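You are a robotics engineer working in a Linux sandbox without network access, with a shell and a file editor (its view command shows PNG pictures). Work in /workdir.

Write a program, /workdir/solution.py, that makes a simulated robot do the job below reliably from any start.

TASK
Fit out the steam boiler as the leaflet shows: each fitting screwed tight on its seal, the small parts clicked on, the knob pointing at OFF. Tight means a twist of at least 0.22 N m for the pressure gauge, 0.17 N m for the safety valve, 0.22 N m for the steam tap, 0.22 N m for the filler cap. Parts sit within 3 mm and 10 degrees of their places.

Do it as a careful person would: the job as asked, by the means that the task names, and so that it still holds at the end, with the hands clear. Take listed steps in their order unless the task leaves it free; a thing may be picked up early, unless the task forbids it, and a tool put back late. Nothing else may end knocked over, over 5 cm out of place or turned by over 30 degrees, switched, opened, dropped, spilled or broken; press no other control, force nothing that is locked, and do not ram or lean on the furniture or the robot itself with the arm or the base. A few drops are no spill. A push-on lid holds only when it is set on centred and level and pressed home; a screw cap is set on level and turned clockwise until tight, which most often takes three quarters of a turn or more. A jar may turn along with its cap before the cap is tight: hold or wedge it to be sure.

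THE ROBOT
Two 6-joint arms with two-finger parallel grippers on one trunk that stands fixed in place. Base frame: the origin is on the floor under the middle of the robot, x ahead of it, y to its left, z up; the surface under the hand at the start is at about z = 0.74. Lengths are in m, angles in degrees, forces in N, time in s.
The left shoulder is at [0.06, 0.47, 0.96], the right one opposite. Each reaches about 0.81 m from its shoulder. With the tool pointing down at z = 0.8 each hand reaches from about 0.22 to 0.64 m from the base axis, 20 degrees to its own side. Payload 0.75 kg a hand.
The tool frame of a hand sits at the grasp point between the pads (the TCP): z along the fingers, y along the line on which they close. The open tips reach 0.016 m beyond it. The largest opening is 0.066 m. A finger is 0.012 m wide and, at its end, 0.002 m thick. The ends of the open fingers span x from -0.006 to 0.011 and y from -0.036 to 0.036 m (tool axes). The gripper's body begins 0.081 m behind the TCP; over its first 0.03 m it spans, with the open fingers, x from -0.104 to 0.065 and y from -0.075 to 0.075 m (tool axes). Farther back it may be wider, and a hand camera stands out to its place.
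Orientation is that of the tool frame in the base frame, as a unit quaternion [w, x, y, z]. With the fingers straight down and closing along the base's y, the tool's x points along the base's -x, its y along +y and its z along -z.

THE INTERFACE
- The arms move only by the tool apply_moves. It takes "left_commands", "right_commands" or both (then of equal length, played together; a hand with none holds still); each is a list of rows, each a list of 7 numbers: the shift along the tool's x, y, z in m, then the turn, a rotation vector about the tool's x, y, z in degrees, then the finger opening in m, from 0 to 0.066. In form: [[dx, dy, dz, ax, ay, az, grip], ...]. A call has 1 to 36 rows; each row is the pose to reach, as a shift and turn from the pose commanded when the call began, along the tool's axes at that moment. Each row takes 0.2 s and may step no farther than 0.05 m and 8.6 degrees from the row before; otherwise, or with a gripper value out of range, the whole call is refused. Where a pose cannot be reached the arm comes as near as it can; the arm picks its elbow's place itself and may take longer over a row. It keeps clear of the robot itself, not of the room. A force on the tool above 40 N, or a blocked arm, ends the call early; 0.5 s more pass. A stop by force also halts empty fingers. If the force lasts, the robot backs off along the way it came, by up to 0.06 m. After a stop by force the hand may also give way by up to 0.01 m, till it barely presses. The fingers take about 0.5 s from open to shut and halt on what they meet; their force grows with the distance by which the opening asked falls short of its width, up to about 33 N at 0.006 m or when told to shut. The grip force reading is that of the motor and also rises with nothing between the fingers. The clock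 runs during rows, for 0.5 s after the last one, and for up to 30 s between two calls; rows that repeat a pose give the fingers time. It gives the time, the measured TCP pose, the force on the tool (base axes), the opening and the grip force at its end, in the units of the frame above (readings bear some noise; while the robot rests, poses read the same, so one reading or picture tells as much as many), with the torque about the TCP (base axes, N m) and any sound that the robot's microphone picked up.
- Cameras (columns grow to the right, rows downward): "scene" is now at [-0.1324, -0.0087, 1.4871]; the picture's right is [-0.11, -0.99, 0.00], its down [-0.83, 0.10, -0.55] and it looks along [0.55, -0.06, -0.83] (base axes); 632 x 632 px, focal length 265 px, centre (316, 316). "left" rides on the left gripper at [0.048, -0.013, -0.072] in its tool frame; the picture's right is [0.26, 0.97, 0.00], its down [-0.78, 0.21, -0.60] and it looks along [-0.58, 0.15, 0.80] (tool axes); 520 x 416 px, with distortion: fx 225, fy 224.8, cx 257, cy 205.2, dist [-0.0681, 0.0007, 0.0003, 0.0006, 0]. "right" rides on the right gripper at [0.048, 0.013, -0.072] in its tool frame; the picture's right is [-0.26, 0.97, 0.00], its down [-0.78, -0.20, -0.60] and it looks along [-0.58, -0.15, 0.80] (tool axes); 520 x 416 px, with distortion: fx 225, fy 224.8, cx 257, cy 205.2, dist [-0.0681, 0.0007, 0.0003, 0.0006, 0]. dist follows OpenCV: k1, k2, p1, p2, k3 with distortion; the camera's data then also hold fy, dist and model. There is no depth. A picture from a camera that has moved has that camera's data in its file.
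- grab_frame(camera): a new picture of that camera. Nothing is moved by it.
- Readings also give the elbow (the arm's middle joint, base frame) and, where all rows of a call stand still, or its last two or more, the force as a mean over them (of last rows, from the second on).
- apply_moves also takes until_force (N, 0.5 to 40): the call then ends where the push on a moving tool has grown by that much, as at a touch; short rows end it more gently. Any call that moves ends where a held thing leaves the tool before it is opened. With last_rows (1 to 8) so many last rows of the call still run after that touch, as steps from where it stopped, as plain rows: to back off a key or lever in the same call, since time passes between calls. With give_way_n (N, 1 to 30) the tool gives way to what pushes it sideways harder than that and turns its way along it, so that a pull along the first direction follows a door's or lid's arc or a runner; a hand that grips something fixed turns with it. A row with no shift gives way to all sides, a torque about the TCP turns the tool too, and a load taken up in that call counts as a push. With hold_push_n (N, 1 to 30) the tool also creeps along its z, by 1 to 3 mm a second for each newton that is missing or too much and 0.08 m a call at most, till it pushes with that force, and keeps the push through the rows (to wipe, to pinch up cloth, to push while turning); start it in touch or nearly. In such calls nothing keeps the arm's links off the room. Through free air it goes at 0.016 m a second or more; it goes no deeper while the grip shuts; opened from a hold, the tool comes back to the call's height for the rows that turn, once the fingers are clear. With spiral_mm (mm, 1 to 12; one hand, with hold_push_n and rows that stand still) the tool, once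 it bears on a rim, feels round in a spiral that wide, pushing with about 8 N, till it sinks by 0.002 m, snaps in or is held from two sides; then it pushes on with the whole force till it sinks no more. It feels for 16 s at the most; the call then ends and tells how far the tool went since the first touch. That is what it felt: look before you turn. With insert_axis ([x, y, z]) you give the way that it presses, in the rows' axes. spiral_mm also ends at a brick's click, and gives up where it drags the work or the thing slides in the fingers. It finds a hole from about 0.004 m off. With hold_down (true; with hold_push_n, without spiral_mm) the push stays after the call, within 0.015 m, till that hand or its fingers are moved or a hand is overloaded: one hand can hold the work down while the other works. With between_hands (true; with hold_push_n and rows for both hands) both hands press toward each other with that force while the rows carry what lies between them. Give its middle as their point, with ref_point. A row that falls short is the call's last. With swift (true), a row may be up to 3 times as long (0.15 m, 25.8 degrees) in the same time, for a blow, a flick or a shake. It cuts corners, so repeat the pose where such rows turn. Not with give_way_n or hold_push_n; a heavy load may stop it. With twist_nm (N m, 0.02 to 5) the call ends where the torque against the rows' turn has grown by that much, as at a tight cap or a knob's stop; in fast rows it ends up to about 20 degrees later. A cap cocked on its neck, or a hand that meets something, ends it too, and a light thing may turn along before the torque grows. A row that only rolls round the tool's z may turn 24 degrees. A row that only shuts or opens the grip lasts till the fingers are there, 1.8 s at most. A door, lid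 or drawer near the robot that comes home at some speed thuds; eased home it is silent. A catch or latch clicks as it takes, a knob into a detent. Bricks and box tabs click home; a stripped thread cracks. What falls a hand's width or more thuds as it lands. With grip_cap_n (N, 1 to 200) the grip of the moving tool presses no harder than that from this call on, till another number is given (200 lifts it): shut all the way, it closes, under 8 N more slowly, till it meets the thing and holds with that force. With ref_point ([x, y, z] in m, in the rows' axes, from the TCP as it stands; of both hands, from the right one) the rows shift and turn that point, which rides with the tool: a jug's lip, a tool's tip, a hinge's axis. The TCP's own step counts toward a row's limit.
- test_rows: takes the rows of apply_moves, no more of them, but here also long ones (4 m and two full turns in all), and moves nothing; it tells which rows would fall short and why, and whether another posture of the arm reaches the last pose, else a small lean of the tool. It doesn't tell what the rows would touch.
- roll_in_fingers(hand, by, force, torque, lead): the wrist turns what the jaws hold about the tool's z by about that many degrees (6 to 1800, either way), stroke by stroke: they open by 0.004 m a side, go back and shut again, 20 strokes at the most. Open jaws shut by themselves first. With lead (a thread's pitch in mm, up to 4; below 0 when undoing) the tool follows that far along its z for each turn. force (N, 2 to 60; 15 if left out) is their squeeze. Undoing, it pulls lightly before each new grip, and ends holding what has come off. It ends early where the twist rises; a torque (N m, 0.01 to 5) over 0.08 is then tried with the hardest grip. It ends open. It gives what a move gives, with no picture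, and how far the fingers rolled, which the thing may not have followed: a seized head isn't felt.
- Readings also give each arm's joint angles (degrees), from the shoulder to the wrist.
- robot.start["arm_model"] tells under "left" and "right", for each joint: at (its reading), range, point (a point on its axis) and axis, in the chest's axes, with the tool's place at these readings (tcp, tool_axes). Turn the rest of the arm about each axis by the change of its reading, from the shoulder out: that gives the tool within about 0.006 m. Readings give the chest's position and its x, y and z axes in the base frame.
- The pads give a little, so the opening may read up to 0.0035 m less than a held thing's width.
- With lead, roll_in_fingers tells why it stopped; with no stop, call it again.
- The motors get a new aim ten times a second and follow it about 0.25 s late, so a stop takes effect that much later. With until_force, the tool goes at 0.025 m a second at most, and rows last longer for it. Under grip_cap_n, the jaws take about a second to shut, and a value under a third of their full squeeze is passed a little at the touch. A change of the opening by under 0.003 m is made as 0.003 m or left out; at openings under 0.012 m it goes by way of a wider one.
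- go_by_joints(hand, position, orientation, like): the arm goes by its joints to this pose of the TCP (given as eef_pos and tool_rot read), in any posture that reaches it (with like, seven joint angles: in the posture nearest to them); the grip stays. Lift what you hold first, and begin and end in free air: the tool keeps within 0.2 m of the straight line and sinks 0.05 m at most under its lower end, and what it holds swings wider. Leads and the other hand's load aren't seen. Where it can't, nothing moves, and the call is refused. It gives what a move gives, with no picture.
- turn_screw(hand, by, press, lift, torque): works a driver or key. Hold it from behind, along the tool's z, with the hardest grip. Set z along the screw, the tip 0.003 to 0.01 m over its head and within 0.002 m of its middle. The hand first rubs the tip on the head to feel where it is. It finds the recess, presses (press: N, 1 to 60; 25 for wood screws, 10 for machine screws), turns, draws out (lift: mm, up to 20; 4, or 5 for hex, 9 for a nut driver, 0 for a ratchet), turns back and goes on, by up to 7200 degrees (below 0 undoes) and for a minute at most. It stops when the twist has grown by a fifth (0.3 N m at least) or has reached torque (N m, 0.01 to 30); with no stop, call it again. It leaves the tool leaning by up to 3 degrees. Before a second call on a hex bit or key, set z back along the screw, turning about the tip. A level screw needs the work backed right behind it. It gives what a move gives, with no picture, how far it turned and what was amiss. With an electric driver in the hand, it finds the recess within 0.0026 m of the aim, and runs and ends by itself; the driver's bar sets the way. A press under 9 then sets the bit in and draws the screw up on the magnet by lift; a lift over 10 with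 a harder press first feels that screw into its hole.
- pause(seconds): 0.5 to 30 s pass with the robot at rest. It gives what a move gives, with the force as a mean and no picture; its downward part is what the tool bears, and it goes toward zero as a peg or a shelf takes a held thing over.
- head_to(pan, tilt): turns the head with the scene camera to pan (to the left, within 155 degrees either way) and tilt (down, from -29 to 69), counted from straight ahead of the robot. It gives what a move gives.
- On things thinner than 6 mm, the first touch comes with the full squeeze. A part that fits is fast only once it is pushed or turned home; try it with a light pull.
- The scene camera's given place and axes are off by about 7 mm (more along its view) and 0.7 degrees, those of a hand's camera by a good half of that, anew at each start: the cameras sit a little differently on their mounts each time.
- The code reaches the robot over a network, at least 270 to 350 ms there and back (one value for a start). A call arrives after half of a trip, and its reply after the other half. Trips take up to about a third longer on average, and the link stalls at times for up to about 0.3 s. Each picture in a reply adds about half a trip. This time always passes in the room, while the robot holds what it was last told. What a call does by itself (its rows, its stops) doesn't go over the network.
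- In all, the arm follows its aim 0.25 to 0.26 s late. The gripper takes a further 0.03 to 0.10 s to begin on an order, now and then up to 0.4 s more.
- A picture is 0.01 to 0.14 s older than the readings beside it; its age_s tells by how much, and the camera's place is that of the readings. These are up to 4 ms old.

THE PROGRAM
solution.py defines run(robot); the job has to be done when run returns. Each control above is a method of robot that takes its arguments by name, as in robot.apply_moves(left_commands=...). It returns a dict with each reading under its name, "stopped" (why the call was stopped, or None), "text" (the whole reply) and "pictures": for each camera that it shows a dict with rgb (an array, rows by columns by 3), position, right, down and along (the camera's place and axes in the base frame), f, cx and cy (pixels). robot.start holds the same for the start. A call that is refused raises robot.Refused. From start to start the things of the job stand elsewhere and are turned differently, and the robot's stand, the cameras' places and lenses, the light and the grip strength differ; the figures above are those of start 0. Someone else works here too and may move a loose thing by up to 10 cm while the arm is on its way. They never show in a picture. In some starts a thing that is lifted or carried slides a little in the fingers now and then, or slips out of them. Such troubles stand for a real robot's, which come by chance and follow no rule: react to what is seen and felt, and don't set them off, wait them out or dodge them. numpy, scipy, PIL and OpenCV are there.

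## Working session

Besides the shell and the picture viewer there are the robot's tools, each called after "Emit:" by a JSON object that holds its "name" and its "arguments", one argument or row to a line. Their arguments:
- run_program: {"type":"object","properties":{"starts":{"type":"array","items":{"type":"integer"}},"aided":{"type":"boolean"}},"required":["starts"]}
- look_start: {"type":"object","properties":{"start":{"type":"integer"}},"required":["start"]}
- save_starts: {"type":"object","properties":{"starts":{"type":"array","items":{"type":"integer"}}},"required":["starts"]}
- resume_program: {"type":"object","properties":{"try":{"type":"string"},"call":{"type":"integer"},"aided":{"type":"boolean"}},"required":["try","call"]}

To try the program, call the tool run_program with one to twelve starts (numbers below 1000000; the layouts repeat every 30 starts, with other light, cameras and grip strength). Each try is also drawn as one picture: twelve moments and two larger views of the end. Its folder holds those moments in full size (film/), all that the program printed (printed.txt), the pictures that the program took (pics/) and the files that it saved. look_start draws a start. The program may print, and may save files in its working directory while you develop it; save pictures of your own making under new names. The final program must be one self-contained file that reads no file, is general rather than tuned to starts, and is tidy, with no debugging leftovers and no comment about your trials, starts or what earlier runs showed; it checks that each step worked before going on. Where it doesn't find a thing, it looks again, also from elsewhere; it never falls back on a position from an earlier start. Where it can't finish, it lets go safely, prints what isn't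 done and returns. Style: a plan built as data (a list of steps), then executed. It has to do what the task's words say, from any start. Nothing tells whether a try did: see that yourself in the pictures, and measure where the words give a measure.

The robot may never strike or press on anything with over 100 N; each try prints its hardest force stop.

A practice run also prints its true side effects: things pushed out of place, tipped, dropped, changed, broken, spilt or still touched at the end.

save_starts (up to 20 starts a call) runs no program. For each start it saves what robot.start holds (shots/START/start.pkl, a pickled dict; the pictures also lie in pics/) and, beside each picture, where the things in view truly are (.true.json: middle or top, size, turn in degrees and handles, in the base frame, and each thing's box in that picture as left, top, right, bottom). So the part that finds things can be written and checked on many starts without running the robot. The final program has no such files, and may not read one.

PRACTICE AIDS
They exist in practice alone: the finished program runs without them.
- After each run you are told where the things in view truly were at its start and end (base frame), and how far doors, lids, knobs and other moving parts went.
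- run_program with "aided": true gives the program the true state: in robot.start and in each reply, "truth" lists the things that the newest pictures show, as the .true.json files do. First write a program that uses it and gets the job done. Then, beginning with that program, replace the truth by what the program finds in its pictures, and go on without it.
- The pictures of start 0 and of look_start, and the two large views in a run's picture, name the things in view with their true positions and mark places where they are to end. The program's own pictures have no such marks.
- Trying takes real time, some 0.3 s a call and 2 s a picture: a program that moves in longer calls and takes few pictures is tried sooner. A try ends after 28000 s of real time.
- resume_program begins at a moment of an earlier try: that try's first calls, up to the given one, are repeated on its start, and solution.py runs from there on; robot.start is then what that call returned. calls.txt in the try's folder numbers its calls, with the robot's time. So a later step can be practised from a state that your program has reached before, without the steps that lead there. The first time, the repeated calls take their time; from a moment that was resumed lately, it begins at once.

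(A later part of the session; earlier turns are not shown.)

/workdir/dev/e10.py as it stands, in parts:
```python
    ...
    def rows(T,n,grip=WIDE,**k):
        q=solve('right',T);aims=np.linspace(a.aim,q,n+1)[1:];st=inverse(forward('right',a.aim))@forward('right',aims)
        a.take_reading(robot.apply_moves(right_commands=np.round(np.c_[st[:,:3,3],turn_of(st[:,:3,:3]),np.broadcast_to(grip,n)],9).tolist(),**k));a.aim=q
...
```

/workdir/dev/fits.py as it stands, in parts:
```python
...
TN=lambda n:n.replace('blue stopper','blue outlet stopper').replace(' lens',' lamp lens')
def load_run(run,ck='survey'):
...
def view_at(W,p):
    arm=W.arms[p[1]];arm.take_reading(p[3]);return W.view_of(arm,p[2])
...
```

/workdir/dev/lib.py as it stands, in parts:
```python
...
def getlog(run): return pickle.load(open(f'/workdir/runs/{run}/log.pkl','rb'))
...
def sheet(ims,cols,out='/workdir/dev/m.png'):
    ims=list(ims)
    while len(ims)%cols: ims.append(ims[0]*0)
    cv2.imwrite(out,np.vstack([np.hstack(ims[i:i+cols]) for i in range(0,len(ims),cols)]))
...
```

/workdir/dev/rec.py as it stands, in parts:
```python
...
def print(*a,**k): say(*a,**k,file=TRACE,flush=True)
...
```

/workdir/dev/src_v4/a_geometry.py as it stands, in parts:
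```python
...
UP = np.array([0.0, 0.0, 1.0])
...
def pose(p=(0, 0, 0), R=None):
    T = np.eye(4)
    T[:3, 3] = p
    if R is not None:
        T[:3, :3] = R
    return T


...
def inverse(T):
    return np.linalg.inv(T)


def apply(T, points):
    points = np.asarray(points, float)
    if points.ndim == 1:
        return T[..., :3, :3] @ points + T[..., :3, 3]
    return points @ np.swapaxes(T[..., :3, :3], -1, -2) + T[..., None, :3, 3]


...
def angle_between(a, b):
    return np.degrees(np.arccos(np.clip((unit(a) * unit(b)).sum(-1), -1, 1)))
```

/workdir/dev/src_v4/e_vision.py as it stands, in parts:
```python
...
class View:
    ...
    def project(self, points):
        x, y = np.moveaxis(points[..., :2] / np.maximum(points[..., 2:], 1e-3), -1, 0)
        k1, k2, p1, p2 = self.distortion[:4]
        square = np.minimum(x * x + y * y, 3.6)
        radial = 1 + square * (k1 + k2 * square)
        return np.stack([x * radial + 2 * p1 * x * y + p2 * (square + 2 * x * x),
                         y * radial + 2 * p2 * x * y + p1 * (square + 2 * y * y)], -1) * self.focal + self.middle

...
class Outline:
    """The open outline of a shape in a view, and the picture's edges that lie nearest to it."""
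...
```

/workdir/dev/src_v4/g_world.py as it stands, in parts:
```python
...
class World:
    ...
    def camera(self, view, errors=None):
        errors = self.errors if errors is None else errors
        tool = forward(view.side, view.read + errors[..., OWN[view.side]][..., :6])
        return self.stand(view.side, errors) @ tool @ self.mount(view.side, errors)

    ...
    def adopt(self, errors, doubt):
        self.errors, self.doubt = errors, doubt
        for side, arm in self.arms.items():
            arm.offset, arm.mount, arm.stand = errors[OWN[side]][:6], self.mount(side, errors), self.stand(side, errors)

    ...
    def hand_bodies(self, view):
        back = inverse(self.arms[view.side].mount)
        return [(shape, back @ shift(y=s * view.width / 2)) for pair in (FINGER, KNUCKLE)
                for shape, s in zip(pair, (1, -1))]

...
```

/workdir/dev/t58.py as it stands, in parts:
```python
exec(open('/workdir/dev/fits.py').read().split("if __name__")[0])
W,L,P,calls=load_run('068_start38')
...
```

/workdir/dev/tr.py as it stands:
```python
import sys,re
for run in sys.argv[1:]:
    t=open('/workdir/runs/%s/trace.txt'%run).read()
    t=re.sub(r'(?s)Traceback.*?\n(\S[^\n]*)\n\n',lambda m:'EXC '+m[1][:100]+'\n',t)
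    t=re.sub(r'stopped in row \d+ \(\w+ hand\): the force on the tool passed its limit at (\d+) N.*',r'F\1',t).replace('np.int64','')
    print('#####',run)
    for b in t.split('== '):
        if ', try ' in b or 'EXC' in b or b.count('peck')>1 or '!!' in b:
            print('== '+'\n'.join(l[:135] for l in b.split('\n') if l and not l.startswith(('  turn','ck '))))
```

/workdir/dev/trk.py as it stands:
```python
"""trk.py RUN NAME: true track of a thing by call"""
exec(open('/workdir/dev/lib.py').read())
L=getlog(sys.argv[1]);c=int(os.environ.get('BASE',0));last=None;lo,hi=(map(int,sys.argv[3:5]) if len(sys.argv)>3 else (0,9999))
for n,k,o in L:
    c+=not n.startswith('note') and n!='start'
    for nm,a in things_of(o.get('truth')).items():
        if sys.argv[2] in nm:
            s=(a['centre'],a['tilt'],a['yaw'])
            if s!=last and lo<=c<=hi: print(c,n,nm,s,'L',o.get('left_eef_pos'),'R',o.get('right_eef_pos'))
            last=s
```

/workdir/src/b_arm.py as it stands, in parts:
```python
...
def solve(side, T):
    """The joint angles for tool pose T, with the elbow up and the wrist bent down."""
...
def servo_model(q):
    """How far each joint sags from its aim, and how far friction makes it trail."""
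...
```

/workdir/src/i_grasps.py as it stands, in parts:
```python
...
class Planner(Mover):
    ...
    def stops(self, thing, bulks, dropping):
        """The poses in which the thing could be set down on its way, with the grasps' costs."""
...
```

```bash
cd /workdir && python3 dev/tr.py 069_start42 069_start43 069_start37
```

```text
##### 069_start42
== black seal t142 c54
 plan black seal c54 cost 0.8 left hold 0 final True tilts 15 15
  peck c82 [0. 0.] err [ 0.4  0.6 -4.6  0.3 -0.2 -0.1] w 48.9 [0.404, 0.006, 0.872] y-88.0 t1 
  seat c85 [ 1.5  0.9 29.1] tilt 28.2 head 92 [0.404, 0.006, 0.872] y-88.0 t1
black seal, try 1: the black seal hangs askew
  push c133 n10 f[(21)] left 0.0 click 0
  seat c136 [ 0.5 -0.3  4.9] tilt 1.6 head -3 [0.404, 0.005, 0.847] y-88.0 t0
== green seal t287 c136
 plan green seal c136 cost 7.5 left hold 0 final False tilts 7 8
green seal, try 1: the green seal is not seen in the hand
 plan green seal c172 cost 4.2 right hold 1 final True tilts 7 8
  peck c231 [0. 0.] err [-0.2  0.   1.1 -0.  -0.  -0. ] w 6.7 [0.495, -0.197, 0.864] y-106.0 t12 
  seat c234 [-0.1  0.2 17.3] tilt 10.1 head 3 [0.494, -0.195, 0.861] y-109.0 t16
  push c261 n7 f[(21)] left -0.9 click 0
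  seat c264 [0.3 0.3 3.5] tilt 0.9 head 2 [0.495, -0.195, 0.847] y-110.0 t0
== red seal t469 c264
 plan red seal c264 cost 2.5 left hold 0 final True tilts 45 45
  peck c301 [0. 0.] err [ 1.2 -0.5 -1.4 -0.1 -0.   0.1] w 23.9 [0.496, -0.095, 0.862] y-127.0 t0 
  seat c304 [ 1.   0.  20.3] tilt 0.1 head 44 [0.496, -0.095, 0.862] y-127.0 t0
!! 329 F43
  push c330 n9 f[(27)] left 12.2 click 0
  seat c333 [ 1.   0.3 18.1] tilt 25.7 head 39 [0.495, -0.095, 0.858] y-125.0 t20
red seal, try 1: the red seal is not down on its seat
 plan red seal c344 cost 0.6 right hold 0 final True tilts 13 30
red seal, try 2: the red seal is not seen in the hand
  push c412 n9 f[(21)] left -0.2 click 0
  seat c415 [-0.2 -0.3  5.3] tilt 0.4 head 5 [0.494, -0.095, 0.847] y-128.0 t0
== strainer t787 c478
 plan strainer c478 cost inf left hold 0 final True tilts 135 135
strainer, try 1: no hand can bring the strainer to its place
 plan strainer c487 cost inf left hold 0 final True tilts 135 135
strainer, try 2: no hand can bring the strainer to its place
 plan strainer c496 cost inf left hold 0 final True tilts 135 135
strainer, try 3: no hand can bring the strainer to its place
 plan strainer c505 cost inf left hold 0 final True tilts 135 135
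strainer, try 4: no hand can bring the strainer to its place
FAILED strainer
== steam tap t1410 c734
 plan steam tap c734 cost inf left hold 0 final True tilts 44 135
steam tap, try 1: no hand can bring the steam tap to its place
 plan steam tap c743 cost 4.2 right hold 0 final True tilts 40 60
  peck c778 [0. 0.] err [ 0.4 -0.2 -0.7  0.   0.1 -0.1] w 23.7 [0.5, -0.192, 0.882] y30.0 t0 
  seat c781 [ 0.3 -0.2 12.8] tilt 0.2 head 30 [0.5, -0.192, 0.882] y30.0 t0
  strokes c797 right 300 lean 0
  seat c831 [-0.2 -0.3  9.5] tilt 1.9 head 34 [0.5, -0.192, 0.877] y34.0 t0
== red handwheel t1973 c962
 plan red handwheel c962 cost 0.4 right hold 0 final True tilts 15 15
  peck c994 [0. 0.] err [ 0.6  0.5  9.9  0.3 -0.6  0.4] w 37.8 [0.492, -0.194, 0.914] y0.0 t3 
  peck c1033 [1.2 0. ] err [ 1.7  0.2  9.7  0.3 -0.3 -0.1] w 37.8 [0.495, -0.194, 0.913] y0.0 t2 
  peck c1102 [-0.6  1. ] err [ 0.4 -0.3 10.8  0.1 -0.6  0.2] w 37.8 [0.492, -0.194, 0.914] y0.0 t3 
red handwheel, try 1: the red handwheel does not come into line
!! 1186 F45
 plan red handwheel c1195 cost 0.2 right hold 0 final True tilts 8 8
  peck c1225 [0. 0.] err [ 1.8  0.6  9.2  0.5 -0.7  0.2] w 37.2 [0.497, -0.195, 0.914] y-61.0 t2 
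  peck c1241 [1.2 0. ] err [ 0.2  0.3 10.8  0.6 -0.3  0.2] w 37.2 [0.497, -0.196, 0.914] y-61.0 t1 
  peck c1261 [-0.6  1. ] err [ 0.3 -0.   0.1  0.  -0.   0.1] w 37.2 [0.495, -0.195, 0.905] y-61.0 t2 
  push c1269 n4 f[(12)] left 1.3 click 1
  seat c1272 [-0.5  0.6 55.8] tilt 0.7 head 180 [0.495, -0.195, 0.904] y-61.0 t0
  seat c1272 [-0.5  0.6 55.8] tilt 0.7 head 180 [0.495, -0.195, 0.904] y-61.0 t0
== green lens t2362 c1272
 plan green lens c1272 cost 1.0 left hold 0 final True tilts 30 30
  peck c1301 [0. 0.] err [ 0.1 -0.  -1.8  0.5 -0.  -0.1] w 18.7 [0.383, -0.065, 0.85] y100.0 t1 
!! 1308 F40
  push c1309 n6 f[(18)] left -0.6 click 0
  seat c1312 [0.1 0.6 6.5] tilt 2.5 head -75 [0.383, -0.065, 0.85] y89.0 t0
  push c1329 n3 f[(9)] left -1.1 click 1
  seat c1332 [ 0.4 -0.1  1.3] tilt 1.4 head -75 [0.383, -0.065, 0.849] y89.0 t0
== blue stopper t2540 c1396
 plan blue stopper c1396 cost 5.3 right hold 0 final False tilts 15 1
blue stopper, try 1: the blue stopper is not where it was
 plan blue stopper c1428 cost 2.6 right hold 0 final True tilts 54 38
  peck c1461 [0. 0.] err [-0.5 -0.6 -0.8 -0.3  0.4  0.1] w 18.7 [0.402, -0.2, 0.865] y115.0 t1 
  push c1466 n3 f[(9)] left -1.3 click 1
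  seat c1469 [-0.3 -0.2  2.9] tilt 0.8 head 60 [0.403, -0.2, 0.862] y115.0 t0
  seat c1469 [-0.3 -0.2  2.9] tilt 0.8 head 60 [0.403, -0.2, 0.862] y115.0 t0
##### 069_start43
== black seal t139 c54
 plan black seal c54 cost 0.7 left hold 0 final True tilts 7 8
  peck c102 [0. 0.] err [ 0.3  0.2 -4.5 -0.1  0.2  0.3] w 49.2 [0.403, 0.055, 0.872] y-87.0 t0 
  seat c105 [-0.   0.3 26.6] tilt 37.9 head 81 [0.403, 0.055, 0.872] y-87.0 t0
black seal, try 1: the black seal hangs askew
  push c156 n9 f[(27)] left 1.4 click 0
  seat c159 [0.6 0.4 4. ] tilt 0.9 head -3 [0.404, 0.055, 0.847] y-87.0 t0
== green seal t295 c159
 plan green seal c159 cost 7.5 left hold 0 final False tilts 0 0
 plan green seal c186 cost 4.3 right hold 1 final True tilts 7 8
  peck c219 [0. 0.] err [ 0.6  0.5  1.5 -0.  -0.5 -0.3] w 6.7 [0.496, -0.146, 0.864] y-150.0 t11 
  seat c222 [ 0.   0.7 18.5] tilt 13.8 head 19 [0.495, -0.145, 0.862] y-150.0 t18
!! 247 F46
  push c248 n10 f[(27)] left 0.4 click 0
  seat c251 [-0.5 -0.4  4.3] tilt 1.9 head 19 [0.495, -0.146, 0.847] y-152.0 t0
== red seal t426 c251
 plan red seal c251 cost 1.5 left hold 0 final True tilts 37 38
red seal, try 1: the red seal sits badly in the hand
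 plan red seal c308 cost 2.5 left hold 0 final True tilts 37 38
  peck c338 [0. 0.] err [ 0.9 -0.1 -3.7 -0.2 -0.2 -0. ] w 24.5 [0.496, -0.045, 0.863] y79.0 t5 
  seat c341 [ 0.9  0.4 20. ] tilt 0.7 head -120 [0.496, -0.044, 0.863] y79.0 t5
!! 367 F40
  push c368 n9 f[(27)] left 8.4 click 0
  seat c371 [-0.2  0.1 17.2] tilt 28.5 head -121 [0.496, -0.045, 0.86] y80.0 t29
red seal, try 2: the red seal is not down on its seat
 plan red seal c383 cost 1.4 right hold 0 final True tilts 19 45
red seal, try 3: the red seal is not seen in the hand
  push c454 n9 f[(27)] left 9.7 click 0
  seat c457 [ 0.   0.1 15.7] tilt 23.3 head 7 [0.495, -0.045, 0.859] y75.0 t24
red seal, try 4: the red seal is not down on its seat
FAILED red seal
== blue seal t761 c462
 plan blue seal c462 cost 0.4 left hold 0 final True tilts 22 23
  peck c511 [0. 0.] err [-0.2  0.1 -5.3 -0.4 -0.3  0.3] w 20.9 [0.494, 0.055, 0.861] y-72.0 t10 
  seat c514 [-0.5 -0.7 18.5] tilt 26.8 head 130 [0.494, 0.055, 0.861] y-72.0 t10
blue seal, try 1: the blue seal hangs askew
  push c554 n10 f[(21)] left -0.3 click 0
  seat c557 [-0.1 -0.1  3.1] tilt 0.3 head -1 [0.494, 0.055, 0.847] y-71.0 t0
== safety valve t1158 c696
 plan safety valve c696 cost 3.7 right hold 0 final False tilts 9 16
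 plan safety valve c727 cost 1.6 right hold 0 final True tilts 53 38
  peck c757 [0. 0.] err [ 2.   1.2  5.5  0.5 -0.7 -0.1] w 24.0 [0.496, -0.045, 0.892] y-179.0 t3 
  seat c760 [-0.9 -0.4 19.7] tilt 3.2 head 120 [0.496, -0.044, 0.892] y-179.0 t3
  strokes c771 right 120 lean 38
safety valve, try 1: the fingers missed the safety valve
 plan safety valve c810 cost inf left hold 0 final True tilts 68 135
safety valve, try 2: no hand can bring the safety valve to its place
 plan safety valve c819 cost inf left hold 0 final True tilts 65 135
safety valve, try 3: no hand can bring the safety valve to its place
 plan safety valve c828 cost inf left hold 0 final True tilts 67 135
safety valve, try 4: no hand can bring the safety valve to its place
FAILED safety valve
== steam tap t1404 c833
 plan steam tap c833 cost 3.9 right hold 0 final False tilts 6 2
 plan steam tap c859 cost 2.1 right hold 0 final True tilts 51 45
  peck c910 [0. 0.] err [-0.2 -1.6  0.  -0.9  0.   0.4] w 23.8 [0.499, -0.141, 0.882] y46.0 t0 
  seat c913 [ 0.5 -0.4 13.6] tilt 0.4 head 46 [0.499, -0.141, 0.882] y46.0 t0
  strokes c925 right 300 lean 0
steam tap, try 1: the fingers missed the steam tap
 plan steam tap c964 cost inf left hold 0 final True tilts 64 135
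steam tap, try 2: no hand can bring the steam tap to its place
 plan steam tap c972 cost inf left hold 0 final True tilts 63 135
steam tap, try 3: no hand can bring the steam tap to its place
 plan steam tap c981 cost inf left hold 0 final True tilts 65 135
steam tap, try 4: no hand can bring the steam tap to its place
FAILED steam tap
== red handwheel t1915 c1081
 plan red handwheel c1081 cost 0.2 right hold 0 final True tilts 7 7
  peck c1108 [0. 0.] err [-0.2 -0.5 -5.9 -0.4  0.3  0. ] w 37.9 [0.493, -0.145, 0.897] y-90.0 t1 
  push c1111 n2 f[(6)] left -2.7 click 0
red handwheel, try 1: the red handwheel is not seen on its site
 plan red handwheel c1121 cost inf left hold 0 final True tilts 81 135
red handwheel, try 2: no hand can bring the red handwheel to its place
red handwheel, try 3: the arm cannot reach that far
!! 1123 ['right hand out of reach, approached as far as the arm can: row 2 (row 2: the arm is stre
red handwheel, try 4: the arm cannot reach that far
FAILED red handwheel
EXC <run_path>.Trouble: the arm cannot reach that far
== green lens t1982 c1124
 plan green lens c1124 cost 1.5 left hold 0 final True tilts 30 30
  peck c1156 [0. 0.] err [ 0.4  0.1 -1.8  0.2 -0.  -0.3] w 19.0 [0.383, -0.015, 0.85] y103.0 t2 
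  push c1161 n3 f[(9)] left -1.4 click 1
  seat c1164 [0.3 0.3 8.4] tilt 2.1 head 60 [0.383, -0.015, 0.849] y104.0 t0
  seat c1164 [0.3 0.3 8.4] tilt 2.1 head 60 [0.383, -0.015, 0.849] y104.0 t0
green lens, try 1: the green lens is not down on its seat
  push c1200 n7 f[(21)] left -0.5 click 0
  seat c1203 [ 0.   0.1 -0.6] tilt 0.3 head 1 [0.383, -0.015, 0.849] y104.0 t0
== blue stopper t2191 c1265
 plan blue stopper c1265 cost inf left hold 0 final True tilts 73 135
blue stopper, try 1: no hand can bring the blue stopper to its place
The blue stopper is nowhere to be seen.
FAILED blue stopper
== heat knob t2414 c1346
 plan heat knob c1346 cost 0.0 right hold 0 final True tilts 7 7
  peck c1377 [0. 0.] err [ 0.6  0.5 -0.9  0.1 -0.  -0.1] w 31.7 [0.4, -0.08, 0.851] y-90.0 t1 
  push c1386 n5 f[(15)] left -0.0 click 1
  seat c1389 [ 0.4 -0.   1.2] tilt 0.9 head 0 [0.4, -0.08, 0.85] y-90.0 t0
  seat c1389 [ 0.4 -0.   1.2] tilt 0.9 head 0 [0.4, -0.08, 0.85] y-90.0 t0
END t2480 cpu 156 c1395 black seal +1; red seal FAILED; blue seal +1; safety valve FAILED; steam tap FAILED; EXC; red handwheel FAILED;
##### 069_start37
== green seal t253 c121
 plan green seal c121 cost 1.4 left hold 0 final True tilts 30 30
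  peck c153 [0. 0.] err [-1.   0.9 -4.8  0.1  0.2 -0.1] w 27.6 [0.494, 0.006, 0.862] y-33.0 t14 
  seat c156 [-0.7  0.8 19.3] tilt 27.5 head 146 [0.495, 0.006, 0.862] y-33.0 t14
green seal, try 1: the green seal hangs askew
  push c200 n12 f[(27)] left 0.7 click 0
  seat c203 [-0.  -0.2  3.6] tilt 0.3 head 0 [0.495, 0.005, 0.847] y-33.0 t0
== red seal t377 c203
 plan red seal c203 cost 0.2 left hold 0 final True tilts 15 15
  peck c254 [0. 0.] err [ 0.4  0.1 -3.4 -0.2 -0.3  0. ] w 25.4 [0.495, 0.105, 0.863] y1.0 t2 
  seat c257 [ 0.3  0.4 20.3] tilt 23.3 head -179 [0.495, 0.105, 0.863] y1.0 t2
red seal, try 1: the red seal hangs askew
  push c297 n10 f[(21)] left 0.1 click 0
  seat c300 [ 0.5 -0.3  3.9] tilt 0.9 head 4 [0.496, 0.105, 0.847] y1.0 t0
== blue seal t519 c300
 plan blue seal c300 cost 0.0 left hold 0 final True tilts 0 0
  peck c332 [0. 0.] err [ 0.5 -0.9 -4.8 -0.2 -0.5  0.1] w 22.3 [0.495, 0.204, 0.862] y-177.0 t6 
  seat c335 [-0.2 -0.4 18.9] tilt 26.3 head 7 [0.495, 0.204, 0.862] y-177.0 t6
blue seal, try 1: the blue seal hangs askew
  push c378 n7 f[(21)] left 0.7 click 0
  seat c381 [-0.  -0.8  3.8] tilt 1.3 head -5 [0.495, 0.204, 0.847] y-177.0 t0
== safety valve t914 c513
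 plan safety valve c513 cost inf left hold 0 final True tilts 72 135
safety valve, try 1: no hand can bring the safety valve to its place
 plan safety valve c523 cost inf left hold 0 final True tilts 68 135
safety valve, try 2: no hand can bring the safety valve to its place
 plan safety valve c532 cost inf left hold 0 final True tilts 68 135
safety valve, try 3: no hand can bring the safety valve to its place
 plan safety valve c541 cost inf left hold 0 final True tilts 70 135
safety valve, try 4: no hand can bring the safety valve to its place
FAILED safety valve
== pressure gauge t1285 c657
 plan pressure gauge c657 cost 2.3 right hold 0 final False tilts 17 23
 plan pressure gauge c683 cost 0.0 left hold 0 final True tilts 0 0
  peck c707 [0. 0.] err [ 1.9 -3.   8.7 -0.7 -0.7 -0.1] w 48.4 [0.496, 0.203, 0.886] y-2.0 t3 
  peck c724 [1.2 0. ] err [ 2.4 -2.9 10.5 -0.7 -0.8  0.2] w 48.4 [0.497, 0.202, 0.886] y0.0 t5 
  peck c746 [-0.6  1. ] err [-0.1  0.6 10.6 -0.1 -0.2 -0. ] w 48.4 [0.494, 0.205, 0.886] y1.0 t10 
  peck c767 [-0.6 -1. ] err [ 0.4 -1.1 11.  -0.4 -0.3  0.2] w 48.4 [0.494, 0.202, 0.887] y2.0 t8 
pressure gauge, try 1: the pressure gauge does not go on
 plan pressure gauge c788 cost 0.2 left hold 0 final True tilts 15 15
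  peck c819 [0. 0.] err [ 3.6 -2.2  9.1 -0.5 -1.  -0.2] w 48.4 [0.496, 0.203, 0.886] y-40.0 t9 
  peck c855 [1.2 0. ] err [-1.5  0.7 -0.3  0.3  0.2 -0.1] w 48.4 [0.495, 0.205, 0.876] y-40.0 t0 
  seat c858 [-1.2  2.  15.4] tilt 2.1 head 1 [0.495, 0.205, 0.876] y-40.0 t0
  strokes c872 left 300 lean 0
pressure gauge, try 2: the pressure gauge is not seen on its site
The pressure gauge is nowhere to be seen.
FAILED pressure gauge
== red handwheel t2000 c1003
 plan red handwheel c1003 cost 1.3 right hold 0 final True tilts 30 30
!! 1016 F43
red handwheel, try 1: the right arm was stopped: F43
 plan red handwheel c1026 cost 1.3 right hold 0 final True tilts 30 30
  peck c1056 [0. 0.] err [ 0.8  0.  -0.1  0.   0.  -0. ] w 37.2 [0.495, 0.005, 0.906] y-166.0 t1 
  push c1064 n6 f[(18)] left -2.1 click 1
  seat c1067 [-0.7 -0.4 55.5] tilt 2.9 head -46 [0.495, 0.005, 0.904] y-166.0 t0
  seat c1067 [-0.7 -0.4 55.5] tilt 2.9 head -46 [0.495, 0.005, 0.904] y-166.0 t0
== red lens t2203 c1159
 plan red lens c1159 cost inf left hold 0 final True tilts 135 135
red lens, try 1: no hand can bring the red lens to its place
 plan red lens c1169 cost inf left hold 0 final True tilts 135 135
red lens, try 2: no hand can bring the red lens to its place
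 plan red lens c1178 cost inf left hold 0 final True tilts 135 135
red lens, try 3: no hand can bring the red lens to its place
 plan red lens c1183 cost inf left hold 0 final True tilts 135 135
red lens, try 4: no hand can bring the red lens to its place
FAILED red lens
== blue stopper t2270 c1188
 plan blue stopper c1188 cost 2.8 right hold 0 final True tilts 54 38
  peck c1242 [0. 0.] err [ 1.9  0.2 13.8  0.1 -0.7 -0.1] w 18.3 [0.404, 0.0, 0.878] y179.0 t3 
  peck c1281 [1.2 0. ] err [-1.   0.5 -0.3 -0.  -0.   0.2] w 18.3 [0.403, 0.0, 0.864] y180.0 t2 
  push c1289 n4 f[(12)] left -0.1 click 1
  seat c1292 [-0.3 -0.1  2.8] tilt 1.3 head 120 [0.403, 0.0, 0.862] y179.0 t0
  seat c1292 [-0.3 -0.1  2.8] tilt 1.3 head 120 [0.403, 0.0, 0.862] y179.0 t0
```

```bash
cd /workdir && cat > dev/cs.py <<'E'
from lib import *
run=sys.argv[1]
LOG=getlog(run);calls=[(n,k,o) for n,k,o in LOG if not n.startswith('note') and n!='start']
for rng in sys.argv[2:]:
    a,b=map(int,(rng+'-'+rng).split('-')[:2])
    for i in range(a,b+1):
        n,k,o=calls[i-1]
        if n=='grab_frame': print(i,'pic',k['camera']);continue
        s='left' if 'left_commands' in k or k.get('hand')=='left' else 'right';rows=k.get(s+'_commands',[[0]*7])
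        w,x,y,z=o[s+'_tool_rot'];T=pose(o[s+'_eef_pos'],Rotation.from_quat([x,y,z,w]).as_matrix())
        print(i,n[:2],s[0],len(rows),'p',(T[:3,3]*1e3).round(),'q',solve(s,T).round(),'F',np.round(o[s+'_contact_force']),'w%.1f/%.1f g%.0f'%(o[s+'_gripper_width']*1e3,rows[-1][6]*1e3,o[s+'_grasp_force']),(o['stopped'] or '')[8:70])
E
cd dev; python3 cs.py 069_start33 234-239; python3 cs.py 069_start36 945-948 664-668;  python3 cs.py 069_start37 1014-1017; python3 cs.py 069_start42 1184-1187; grep -m1 -A3 'left the tool' ../runs/069_start36/calls.txt | cut -c1-200 | head -3
```

```text
234 ap r 1 p [ 544. -147.  859.] q [ 35.  50.  50.  -4.  75. 132.] F [3. 3. 2.] w41.0/41.3 g0 
235 ap r 2 p [ 543. -147.  859.] q [ 35.  50.  50.  -4.  75. 132.] F [-19. -11.   0.] w33.6/31.3 g13 
236 ap r 2 p [ 543. -147.  859.] q [ 35.  50.  50.  -4.  75. 132.] F [9. 7. 4.] w33.4/26.7 g32 
237 ap r 19 p [ 543. -147.  859.] q [ 35.  50.  50.  -4.  76. 132.] F [-17. -13.  -7.] w33.3/26.7 g32 in row 12 (right hand): the force on the tool passed its limit
238 ap r 1 p [ 543. -147.  859.] q [ 35.  50.  50.  -4.  76. 132.] F [-16. -12.  -7.] w33.3/26.7 g32 
239 ap r 11 p [ 543. -147.  859.] q [ 35.  50.  49.  -4.  77. 131.] F [-10.  -6.  -6.] w33.3/26.7 g32 in row 8 (right hand): the force on the tool passed its limit 
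945 ap r 1 p [ 524. -278.  756.] q [  11.   41.   99.   56.   36. -121.] F [-22.  -6.  24.] w39.7/38.3 g4 
946 ap r 1 p [ 525. -278.  756.] q [  11.   41.   99.   56.   36. -121.] F [-26.  -7.  27.] w40.3/38.3 g6 
947 ap r 1 p [ 524. -278.  756.] q [  11.   41.   98.   55.   36. -121.] F [-11.  -3.   5.] w38.9/38.3 g1 in row 1 (right hand): the force on the tool passed its limit 
948 ap r 1 p [ 524. -278.  756.] q [  11.   41.   99.   56.   36. -121.] F [-9. -2.  4.] w38.9/38.3 g1 
664 ap l 2 p [319.  19. 925.] q [-56.  29.  76. -11.  66.  99.] F [ 3. -4.  2.] w64.0/63.6 g0 
665 ap l 11 p [319.  20. 960.] q [-56.  27.  72. -11.  72.  97.] F [-2.  3. -9.] w64.0/63.6 g0 
666 go l 1 p [319.  20. 960.] q [-56.  27.  71. -11.  73.  97.] F [-2.  2. -4.] w64.0/0.0 g0 
667 ap l 3 p [ 319.   22. 1040.] q [-56.  27.  57. -10.  87.  95.] F [-1.  3. -9.] w64.0/63.6 g0 
668 ap r 2 p [ 316. -415. 1058.] q [ 13. -20. 111.  -2.  86.   0.] F [1. 1. 2.] w63.6/63.6 g0 
1014 ap r 1 p [ 392. -296.  759.] q [ 40.  39.  99. -25.  66. 151.] F [-14.  -5.  27.] w49.6/52.0 g0 
1015 ap r 1 p [ 392. -296.  759.] q [ 40.  39.  99. -25.  66. 151.] F [-23. -11.  29.] w49.6/52.0 g0 
1016 ap r 1 p [ 392. -296.  759.] q [ 40.  39.  99. -25.  66. 151.] F [1. 2. 2.] w50.8/52.0 g0 in row 1 (right hand): the force on the tool passed its limit 
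1017 ap r 1 p [ 392. -296.  759.] q [ 40.  39.  99. -25.  66. 151.] F [0. 2. 3.] w50.8/52.0 g0 
1184 ap r 1 p [ 360. -391.  762.] q [  2.  24. 126.  30.  42.  44.] F [-6. -3. 20.] w37.8/0.0 g19 
1185 ap r 1 p [ 360. -391.  760.] q [  2.  25. 126.  30.  42.  44.] F [-12.  -1.  24.] w38.0/0.0 g20 
1186 ap r 2 p [ 358. -392.  760.] q [  2.  25. 126.  30.  42.  43.] F [ 0. -3.  6.] w44.5/46.0 g0 in row 1 (right hand): the force on the tool passed its limit 
1187 ap r 4 p [ 358. -391.  802.] q [  2.  18. 126.  27.  48.  48.] F [ -3.  -1. -10.] w45.6/46.0 g0 
```

```bash
cd /workdir/dev; python3 cs.py 069_start37 1004-1013 | cut -c1-110; python3 cs.py 069_start36 648-663 | cut -c1-170; cat fits.py | head -40 | cut -c1-220
```

```text
1004 ap r 19 p [ 398. -290.  798.] q [ 39.  35.  97. -24.  71. 146.] F [4. 2. 5.] w51.5/52.0 g0 
1005 pic right
1006 ap r 5 p [ 396. -292.  777.] q [ 40.  37.  99. -25.  67. 148.] F [3. 2. 4.] w51.5/52.0 g0 
1007 pic right
1008 ap r 2 p [ 395. -292.  771.] q [ 40.  37.  99. -25.  66. 150.] F [4. 2. 4.] w51.5/52.0 g0 
1009 ap r 1 p [ 391. -296.  759.] q [ 40.  39. 100. -26.  65. 150.] F [-2. -1. 15.] w51.2/52.0 g0 
1010 ap r 1 p [ 391. -296.  759.] q [ 40.  39. 100. -26.  65. 150.] F [-12.  -8.  17.] w51.2/52.0 g0 
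1011 ap r 1 p [ 392. -296.  759.] q [ 40.  39. 100. -26.  65. 150.] F [-16. -12.  20.] w51.2/52.0 g0 
1012 ap r 1 p [ 392. -296.  759.] q [ 40.  39.  99. -25.  66. 151.] F [-16.  -7.  23.] w49.9/52.0 g0 
1013 ap r 1 p [ 392. -296.  759.] q [ 40.  39.  99. -25.  66. 151.] F [-18.  -9.  26.] w49.9/52.0 g0 
648 ap r 15 p [ 317. -414. 1058.] q [ 14. -20. 111.  -2.  86.   0.] F [12.  4.  4.] w57.5/57.6 g0 
649 ap l 26 p [358.  39. 891.] q [-56.  35.  71.   2.  70. 124.] F [-11.  17.  -1.] w63.0/63.6 g0 
650 ap l 3 p [341.  11. 832.] q [-59.  42.  70.   2.  64. 132.] F [ 2. -4.  6.] w63.0/63.6 g0 
651 pic left
652 ap l 7 p [342.  10. 805.] q [-59.  44.  71.   3.  61. 132.] F [ 3. -5.  5.] w63.0/63.6 g0 
653 pic left
654 ap l 3 p [341.  11. 797.] q [-59.  45.  71.   2.  60. 132.] F [ 3. -6.  5.] w63.0/63.6 g0 
655 ap l 1 p [342.  12. 793.] q [-59.  46.  71.   2.  59. 132.] F [-2.  2.  4.] w63.0/63.6 g0 
656 ap l 1 p [341.  13. 787.] q [-59.  46.  71.   2.  59. 132.] F [-10.  16.   3.] w63.0/63.6 g0 
657 ap l 1 p [342.  12. 786.] q [-59.  46.  71.   2.  59. 132.] F [-11.  19.   2.] w63.0/63.6 g0 
658 ap l 1 p [344.  11. 786.] q [-59.  47.  70.   3.  59. 132.] F [-3.  3.  3.] w63.0/63.6 g0 
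659 ap l 2 p [344.  11. 787.] q [-59.  47.  71.   3.  59. 132.] F [-2.  3.  3.] w48.7/0.0 g20 
660 ap l 13 p [344.  11. 826.] q [-59.  43.  69.   2.  64. 133.] F [ -2.   3. -10.] w48.7/0.0 g19 
661 pic left
662 ap l 28 p [320.  19. 925.] q [-56.  29.  76. -11.  66.  99.] F [ 1.  0. -1.] w6.3/0.0 g0 in row 7 (left hand): the held thing left the tool; the comman
663 ap l 1 p [319.  18. 925.] q [-56.  28.  76. -11.  66.  99.] F [-1.  0. -0.] w0.0/0.0 g0 
"""fits.py RUN FROM TO [k...]: list fits between calls; with ks (or 'all'), draw them."""
exec(open('/workdir/dev/lib.py').read())
TN=lambda n:n.replace('blue stopper','blue outlet stopper').replace(' lens',' lamp lens')
def load_run(run,ck='survey'):
    L,P=pics(run);d=pickle.load(open('/workdir/runs/%s/ck_%s.pkl'%((run,ck) if ':' not in ck else tuple(ck.split(':'))),'rb'))
    class R: start=L[0][2]
    W=Fitter(R());W.adopt(d['errors'],d['doubt']);W.boiler_guess,W.leaflet=d['boiler_guess'],d['leaflet']
    for n,(T,f) in d['things'].items(): W.things[n].T=T
    for s,(p,m) in d['first'].items(): W.first_views[s]=View(p);W.first_views[s].past_fingers=m
    W.report=lambda *a:None
    c=0;calls=[]
    for n,k,o in L:
        c+=not n.startswith('note') and n!='start';calls.append(c)
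    return W,L,P,calls
def view_at(W,p):
    arm=W.arms[p[1]];arm.take_reading(p[3]);return W.view_of(arm,p[2])
if __name__=='__main__':
    run=sys.argv[1];W,L,P,calls=load_run(run,os.environ.get('CK','survey'));a,b=int(sys.argv[2]),int(sys.argv[3]);ks=sys.argv[4:];ims=[];base=int(os.environ.get('BASE',0))
    for i,(n,f,o) in enumerate(L):
        if n=='note:fit' and a<=calls[i]+base<=b and f['name']:
            p=[p for p in P if p[0]<i][-1];th=W.things[f['name']];t=p[4].get(TN(f['name']),{})
            c=apply(f['T'],th.shape.centre)
            print('#%d c%d %s %s %.2f/%.2f'%(f['k'],calls[i]+base,f['kind'],f['name'],f['agree'],f['merit']),'est',(c*1e3).round(1),'tilt %.0f'%angle_between(f['T'][:3,2],UP),'| true',t.get('centre'),t.get('tilt'),t.get(
            if ks==['all'] or str(f['k']) in ks:
                W.adopt(f['errors'],W.doubt);v=view_at(W,p);o=Outline(v,th.shape,inverse(W.camera(v))@f['T'],W.hand_bodies(v),2)
                uv=v.project(apply(inverse(W.camera(v))@f['T'],th.shape.corners));lo,hi=uv.min(0),uv.max(0);m=(lo+hi)/2;k=150/(max((hi-lo).max(),30)*.85)
                im=cv2.warpAffine(v.rgb[:,:,::-1].copy(),np.array([[k,0,150-k*m[0]],[0,k,150-k*m[1]]]),(300,300),flags=cv2.INTER_CUBIC)
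                if o.count:
                    for q,g in zip(v.project(o.points),o.weight*(np.abs(o.offset)<.8)): cv2.circle(im,tuple(((q-m)*k+150).round().astype(int)),1,(255,255,0) if g>.25 else (255,0,255),-1)
                im=np.ascontiguousarray(im[::-1,::-1]);cv2.putText(im,'%d %s %.2f'%(f['k'],f['kind'],f['merit']),(3,14),0,.5,(255,255,255),1);ims.append(im)
    if ims: sheet(ims,min(4,len(ims)),'/tmp/m.png')
```

```bash
cd /workdir/dev; cat > t61.py <<'E'
from lib import *
for run in sys.argv[1:]:
    L=getlog(run);c=0;rows=[];prev=None
    for n,k,o in L:
        c+=not n.startswith('note') and n!='start'
        if n=='note:servo':
            s=k['h'];sag,fr=servo_model(k['read']);dq=k['read']-k['read0']
            lead=(k['aim']-k['read']+sag)
            if dq[1]>.25 and k['ok']: rows.append((c,s=='right',len(k['aims']),*k['read'][1:3],lead[1],fr[1],dq[1],(k['aim']-k['aim0'])[1]))
            if run.endswith('37') and 1004<=c<=1010: print(c,'lead',lead.round(2),'fr',fr.round(2),'dq',dq.round(2),'daim',(k['aim']-k['aim0']).round(2))
    r=np.array(rows)
    for side in (0,1):
        m=r[:,1]==side;one=m&(r[:,2]==1);many=m&(r[:,2]>3)
        print(run,side,'one-step lead/fr',np.percentile(r[one,5]/r[one,6],[5,25,50,75,95]).round(2),'paths',np.percentile(r[many,5]/r[many,6],[5,25,50,75,95]).round(2),'dq>1:',(r[one,7]>1.1).sum(),'/',one.sum())
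E
python3 t61.py 069_start37 069_start33 069_start42
```

```text
1004 lead [ 0.12 -0.91  2.62 -1.14 -1.04  1.63] fr [0.12 1.09 0.55 0.2  0.3  0.25] dq [ 28.79  53.74 -13.43 -23.26 -18.62 144.96] daim [ 28.12  56.54 -12.54 -23.68 -20.17 145.59]
1006 lead [ 0.36 -1.32  2.88 -1.42 -0.91  2.22] fr [0.12 1.08 0.53 0.2  0.3  0.25] dq [ 0.01  2.    1.43 -0.92 -3.6   2.05] daim [ 0.25  1.58  1.72 -1.2  -3.47  2.64]
1008 lead [ 0.28 -1.31  2.83 -1.42 -0.81  2.09] fr [0.12 1.08 0.52 0.2  0.3  0.25] dq [ 0.19  0.45  0.59 -0.5  -1.32  1.25] daim [ 0.11  0.46  0.55 -0.5  -1.22  1.12]
1009 lead [ 0.05 -0.26  2.44 -0.9  -0.62  1.6 ] fr [0.12 1.08 0.51 0.2  0.3  0.25] dq [ 0.18  1.64  0.4  -0.66 -0.62  0.71] daim [-0.05  2.7   0.03 -0.14 -0.43  0.22]
1010 lead [-0.11 -0.17  1.96 -0.63 -0.8   1.46] fr [0.12 1.08 0.51 0.2  0.3  0.25] dq [ 0.05  0.03 -0.01 -0.13  0.03  0.05] daim [-0.11  0.11 -0.48  0.15 -0.15 -0.09]
069_start37 0 one-step lead/fr [0.73 0.82 0.89 1.02 1.27] paths [0.64 0.95 1.06 1.22 1.39] dq>1: 1 / 130
069_start37 1 one-step lead/fr [-0.67  0.26  0.95  1.05  1.27] paths [-2.02 -1.14 -0.04  1.06  1.26] dq>1: 4 / 36
069_start33 0 one-step lead/fr [-0.12  0.12  0.32  0.64  1.14] paths [0.04 0.23 0.45 0.76 1.28] dq>1: 24 / 118
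069_start33 1 one-step lead/fr [0.72 0.9  1.   1.11 1.31] paths [0.3  0.9  1.01 1.13 1.33] dq>1: 1 / 96
069_start42 0 one-step lead/fr [0.01 0.47 0.73 1.09 1.4 ] paths [0.29 0.54 0.83 1.11 1.42] dq>1: 1 / 89
069_start42 1 one-step lead/fr [0.22 0.61 0.84 1.01 1.28] paths [-0.17  0.53  0.85  1.09  1.44] dq>1: 2 / 126
```

```bash
cd /workdir/dev; python3 cs.py 069_start43 921-934 | cut -c1-130; python3 trk.py 069_start43 'steam tap' 913 965 | cut -c1-150| tail -8; grep -h '  turn' ../runs/069_start33/trace.txt | cut -c8-60 | sed -n '1,14p;30,60p' | paste - - | cut -c1-140
```

```text
921 pic right
922 ap r 1 p [ 487. -145.  903.] q [  36.   40.   59.    2.   80. -144.] F [-14.  -9.  -1.] w32.9/34.3 g0 
923 ap r 1 p [ 489. -144.  901.] q [  36.   40.   59.    3.   80. -144.] F [4. 4. 6.] w32.9/34.3 g0 
924 ap r 1 p [ 489. -144.  901.] q [  36.   40.   59.    2.   80. -144.] F [-11.  -7.   0.] w32.9/34.3 g0 
925 ap r 1 p [ 490. -144.  901.] q [  36.   40.   59.    3.   79. -144.] F [-2. -2.  2.] w32.9/34.3 g0 
926 ap r 36 p [ 505. -134.  920.] q [36. 44. 49.  2. 85. 16.] F [-3. -1. -1.] w32.9/34.3 g0 
927 ap r 31 p [ 498. -141.  918.] q [ 36.  41.  54.   2.  83. 156.] F [ 5.  2. -5.] w32.9/34.3 g0 
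928 ap r 27 p [ 503. -132.  921.] q [ 37.  44.  49.   2.  85. -22.] F [-3. -2. -1.] w32.9/34.3 g0 
929 ap r 18 p [ 496. -136.  917.] q [  37.   42.   54.    1.   83. -143.] F [22. 18.  1.] w32.9/34.3 g0 
930 ap r 4 p [ 498. -134.  971.] q [  37.   41.   44.    2.   92. -144.] F [-11.  -8.  -7.] w32.9/34.3 g0 
931 ap r 2 p [ 487. -144.  942.] q [  37.   39.   54.    2.   86. -144.] F [22. 16.  2.] w32.9/34.3 g0 
932 pic right
933 ap r 1 p [ 488. -144.  938.] q [  37.   39.   55.    2.   85. -144.] F [21. 16.  4.] w32.9/34.3 g0 
934 ap r 1 p [ 487. -144.  930.] q [  36.   38.   57.    2.   83. -144.] F [22. 15.  2.] w32.9/34.3 g0 
940 apply_moves steam tap ([0.499, -0.141, 0.882], 0, 43.0) L [0.2985, 0.4184, 1.0586] R [0.489, -0.1429, 0.8946]
941 apply_moves steam tap ([0.501, -0.145, 0.905], 1, -113.0) L [0.2985, 0.4184, 1.0586] R [0.5045, -0.1354, 0.9208]
942 apply_moves steam tap ([0.501, -0.134, 0.897], 1, 106.0) L [0.2985, 0.4184, 1.0586] R [0.4984, -0.1412, 0.9128]
943 apply_moves steam tap ([0.567, -0.187, 0.756], 94, -167.0) L [0.2985, 0.4184, 1.0586] R [0.4983, -0.141, 0.9136]
120 g18 M 0.06-0.03 f0 0.877] y-28.0 t0 	120 g18 M 0.11-0.06 f0 0.877] y-150.0 t0 
120 g19 M 0.03-0.05 f0 0.876] y88.0 t0 	120 g18 M 0.10-0.06 f0 0.875] y-32.0 t0 
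120 g17 M 0.09-0.08 f0 0.875] y-152.0 t0 	120 g19 M 0.11-0.09 f0 0.874] y88.0 t0 
120 g19 M 0.12-0.10 f0 0.873] y-32.0 t0 	120 g18 M 0.13-0.10 f0 0.873] y-153.0 t0 
120 g18 M 0.66-0.10 f1 0.872] y97.0 t0 	60 g20 M 0.35-0.10 f2 0.872] y95.0 t0 
75 g33 M 0.26-0.23 f0  0.886] y104.0 t0 	75 g33 M 0.26-0.26 f0  0.886] y28.0 t0 
75 g33 M 0.26-0.26 f0  0.885] y-47.0 t0 	75 g32 M 0.29-0.26 f0  0.885] y-122.0 t0 
75 g18 M 0.21-0.22 f0 0.875] y69.0 t0 	75 g18 M 0.19-0.21 f0 0.874] y-8.0 t0 
75 g19 M 0.24-0.22 f0 0.874] y-84.0 t0 	75 g18 M 0.23-0.22 f0 0.874] y-159.0 t0 
75 g19 M 0.24-0.22 f0 0.873] y125.0 t0 	75 g19 M 0.17-0.22 f0 0.873] y48.0 t0 
75 g19 M 0.23-0.22 f0 0.873] y-28.0 t0 	75 g20 M 0.21-0.22 f0 0.873] y-104.0 t0 
75 g19 M 0.18-0.22 f0 0.872] y-180.0 t0 	75 g19 M 0.21-0.22 f0 0.872] y104.0 t0 
75 g19 M 0.20-0.22 f0 0.872] y27.0 t0 	75 g20 M 0.74-0.22 f1 0.871] y-22.0 t0 
60 g20 M 0.74-0.22 f2 0.871] y-23.0 t0 	
```

```bash
cd /workdir/dev; cat > t62.py <<'E'
from lib import *
for run in sys.argv[1:]:
    L=getlog(run);c=0;S={'left':[],'right':[]};stops=[]
    for n,k,o in L:
        c+=not n.startswith('note') and n!='start'
        if o.get('stopped'): stops.append('%d%s'%(c,'L' if 'left_commands' in k else 'R'))
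        if n=='note:servo' and k['ok']:
            sag,fr=servo_model(k['read']);lead=k['aim']-k['read']+sag
            S[k['h']].append((c,np.max((np.abs(lead)-1.3*fr)[[0,2,3,4,5]])))
    print(run,'stops',' '.join(stops[:14]))
    for s,v in S.items():
        v=np.array(v);bad=np.array([np.percentile(v[max(0,i-4):i+5,1],25)>.25 for i in range(len(v))]);e=np.flatnonzero(np.diff(np.r_[0,bad,0]))
        print('  ',s,'bad:',[(int(v[a,0]),int(v[b-1,0]),round(float(np.median(v[a:b,1])),1)) for a,b in zip(e[::2],e[1::2]) if b-a>7][:9])
E
python3 t62.py 069_start{33,36,37,38,42,43}
```

```text
069_start33 stops 237R 239R 241R 243R 245R 247R 249R 251R 253R 255R 257R 791R 1344L
   left bad: [(298, 307, 0.9), (316, 345, 0.8), (442, 453, 0.8), (584, 605, 0.6), (646, 1343, 1.0), (1423, 1432, 0.7)]
   right bad: [(794, 806, 0.9), (1306, 1365, 0.7)]
069_start36 stops 128L 224L 226L 662L 912L 947R 1106R 1140R 1308R
   left bad: [(1197, 1207, 0.4), (1663, 1709, 0.5), (1721, 1753, 0.8), (1764, 1780, 0.6)]
   right bad: [(350, 374, 0.4), (393, 402, 0.7), (677, 945, 1.3)]
069_start37 stops 132L 488L 508L 652L 897L 917L 1016R
   left bad: [(184, 197, 0.5), (988, 1076, 0.5), (1161, 1298, 1.0)]
   right bad: [(426, 1014, 1.3), (1193, 1203, 1.2)]
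069_start38 stops 166L 689L 709L 728L 749L 833R
   left bad: [(1283, 1305, 0.4), (1468, 1488, 0.6)]
   right bad: [(183, 231, 0.5), (287, 317, 0.7), (447, 579, 0.8), (583, 832, 0.6), (1485, 1505, 0.6)]
069_start42 stops 285L 329R 360R 608L 641L 729R 826R 1186R 1308L
   left bad: [(439, 447, 0.5), (464, 473, 0.9), (482, 495, 0.4), (506, 573, 0.3), (645, 918, 0.8), (923, 1306, 0.9)]
   right bad: [(651, 668, 0.5), (1340, 1347, 0.5), (1356, 1367, 0.3), (1438, 1445, 1.9), (1476, 1491, 0.4)]
069_start43 stops 171L 247R 279L 367R 401R 509L 670L 691L
   left bad: [(259, 277, 0.5), (1131, 1146, 0.5), (1227, 1266, 0.4), (1318, 1394, 0.5)]
   right bad: [(193, 246, 0.9), (352, 364, 0.5), (600, 1120, 3.2)]
```

```bash
cd /workdir/dev; cat >> fits.py <<'E'
E
cat > mf.py <<'E'
"""mf.py RUN:CALL[:kind] ... -> the last fit at or before each call, drawn"""
import subprocess,sys,os
src=open('/workdir/dev/fits.py').read().split("if __name__")[0];exec(src)
ims=[];cache={}
for a in sys.argv[1:]:
    run,c=a.split(':')[:2];run=run if '_' in run else os.environ.get('R','069')+'_start'+run
    if run not in cache: cache={run:load_run(run,os.environ.get('CK','survey'))}
    W,L,P,calls=cache[run];base=int(os.environ.get('BASE',0))
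    i,f=[(i,f) for i,(n,f,o) in enumerate(L) if n=='note:fit' and f['name'] and calls[i]+base<=int(c)][-1]
    p=[p for p in P if p[0]<i][-1];th=W.things[f['name']];t=p[4].get(TN(f['name']),{})
    print(len(ims),a,'c%d'%(calls[i]+base),f['kind'],f['name'],'%.2f/%.2f'%(f['agree'],f['merit']),(apply(f['T'],th.shape.centre)*1e3).round(),'t%.0f'%angle_between(f['T'][:3,2],UP),'|',t.get('centre'),t.get('tilt'))
    W.adopt(f['errors'],W.doubt);v=view_at(W,p);o=Outline(v,th.shape,inverse(W.camera(v))@f['T'],W.hand_bodies(v),2)
    uv=v.project(apply(inverse(W.camera(v))@f['T'],th.shape.corners));lo,hi=uv.min(0),uv.max(0);m=(lo+hi)/2;k=125/(max((hi-lo).max(),30)*.9)
    im=cv2.warpAffine(v.rgb[:,:,::-1].copy(),np.array([[k,0,125-k*m[0]],[0,k,125-k*m[1]]]),(250,250),flags=cv2.INTER_CUBIC)
    if o.count:
        for q,g in zip(v.project(o.points),o.weight*(np.abs(o.offset)<.8)): cv2.circle(im,tuple(((q-m)*k+125).round().astype(int)),1,(255,255,0) if g>.25 else (255,0,255),-1)
    im=np.ascontiguousarray(im[::-1,::-1]);cv2.putText(im,'%d %s %.2f'%(len(ims),f['kind'],f['merit']),(3,14),0,.5,(255,255,255),1);ims.append(im)
sheet(ims,min(4,len(ims)),'/tmp/m.png')
E
python3 mf.py 33:311 33:812 33:862 33:1470 36:1311 36:1340 36:1786 37:900 38:1226 38:1416 42:85 42:1312 | cut -c1-140
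```

```text
0 33:311 c311 inspect blue seal 0.64/0.89 [545.  52. 861.] t24 | [0.546, 0.054, 0.86] 3
1 33:812 c811 hand steam tap 0.43/0.62 [ 548. -141.  923.] t1 | [0.549, -0.14, 0.924] 1
2 33:862 c861 confirm steam tap 0.31/0.33 [ 366. -455.  752.] t93 | [0.368, -0.453, 0.751] 95
3 33:1470 c1468 confirm heat knob 0.22/0.37 [ 362. -139.  749.] t0 | [0.363, -0.137, 0.75] 0
4 36:1311 c1311 inspect red handwheel 0.57/0.84 [540. -50. 903.] t1 | None None
5 36:1340 c1311 inspect red handwheel 0.57/0.84 [540. -50. 903.] t1 | None None
6 36:1786 c1786 confirm blue stopper 0.23/0.32 [ 428. -212.  751.] t94 | None None
7 37:900 c858 inspect pressure gauge 0.29/0.37 [490. 206. 877.] t2 | [0.495, 0.205, 0.876] 0
8 38:1226 c1224 confirm red handwheel 0.01/-0.15 [ 341. -387.  748.] t0 | [0.377, -0.442, 0.748] 0
9 38:1416 c1416 inspect red lens 0.45/0.46 [427. -17. 855.] t3 | [0.429, -0.015, 0.849] 0
10 42:85 c85 inspect black seal 0.51/0.54 [400.   8. 870.] t28 | [0.404, 0.006, 0.872] 1
11 42:1312 c1312 inspect green lens 0.48/0.54 [379. -61. 854.] t2 | [0.383, -0.065, 0.85] 0
```

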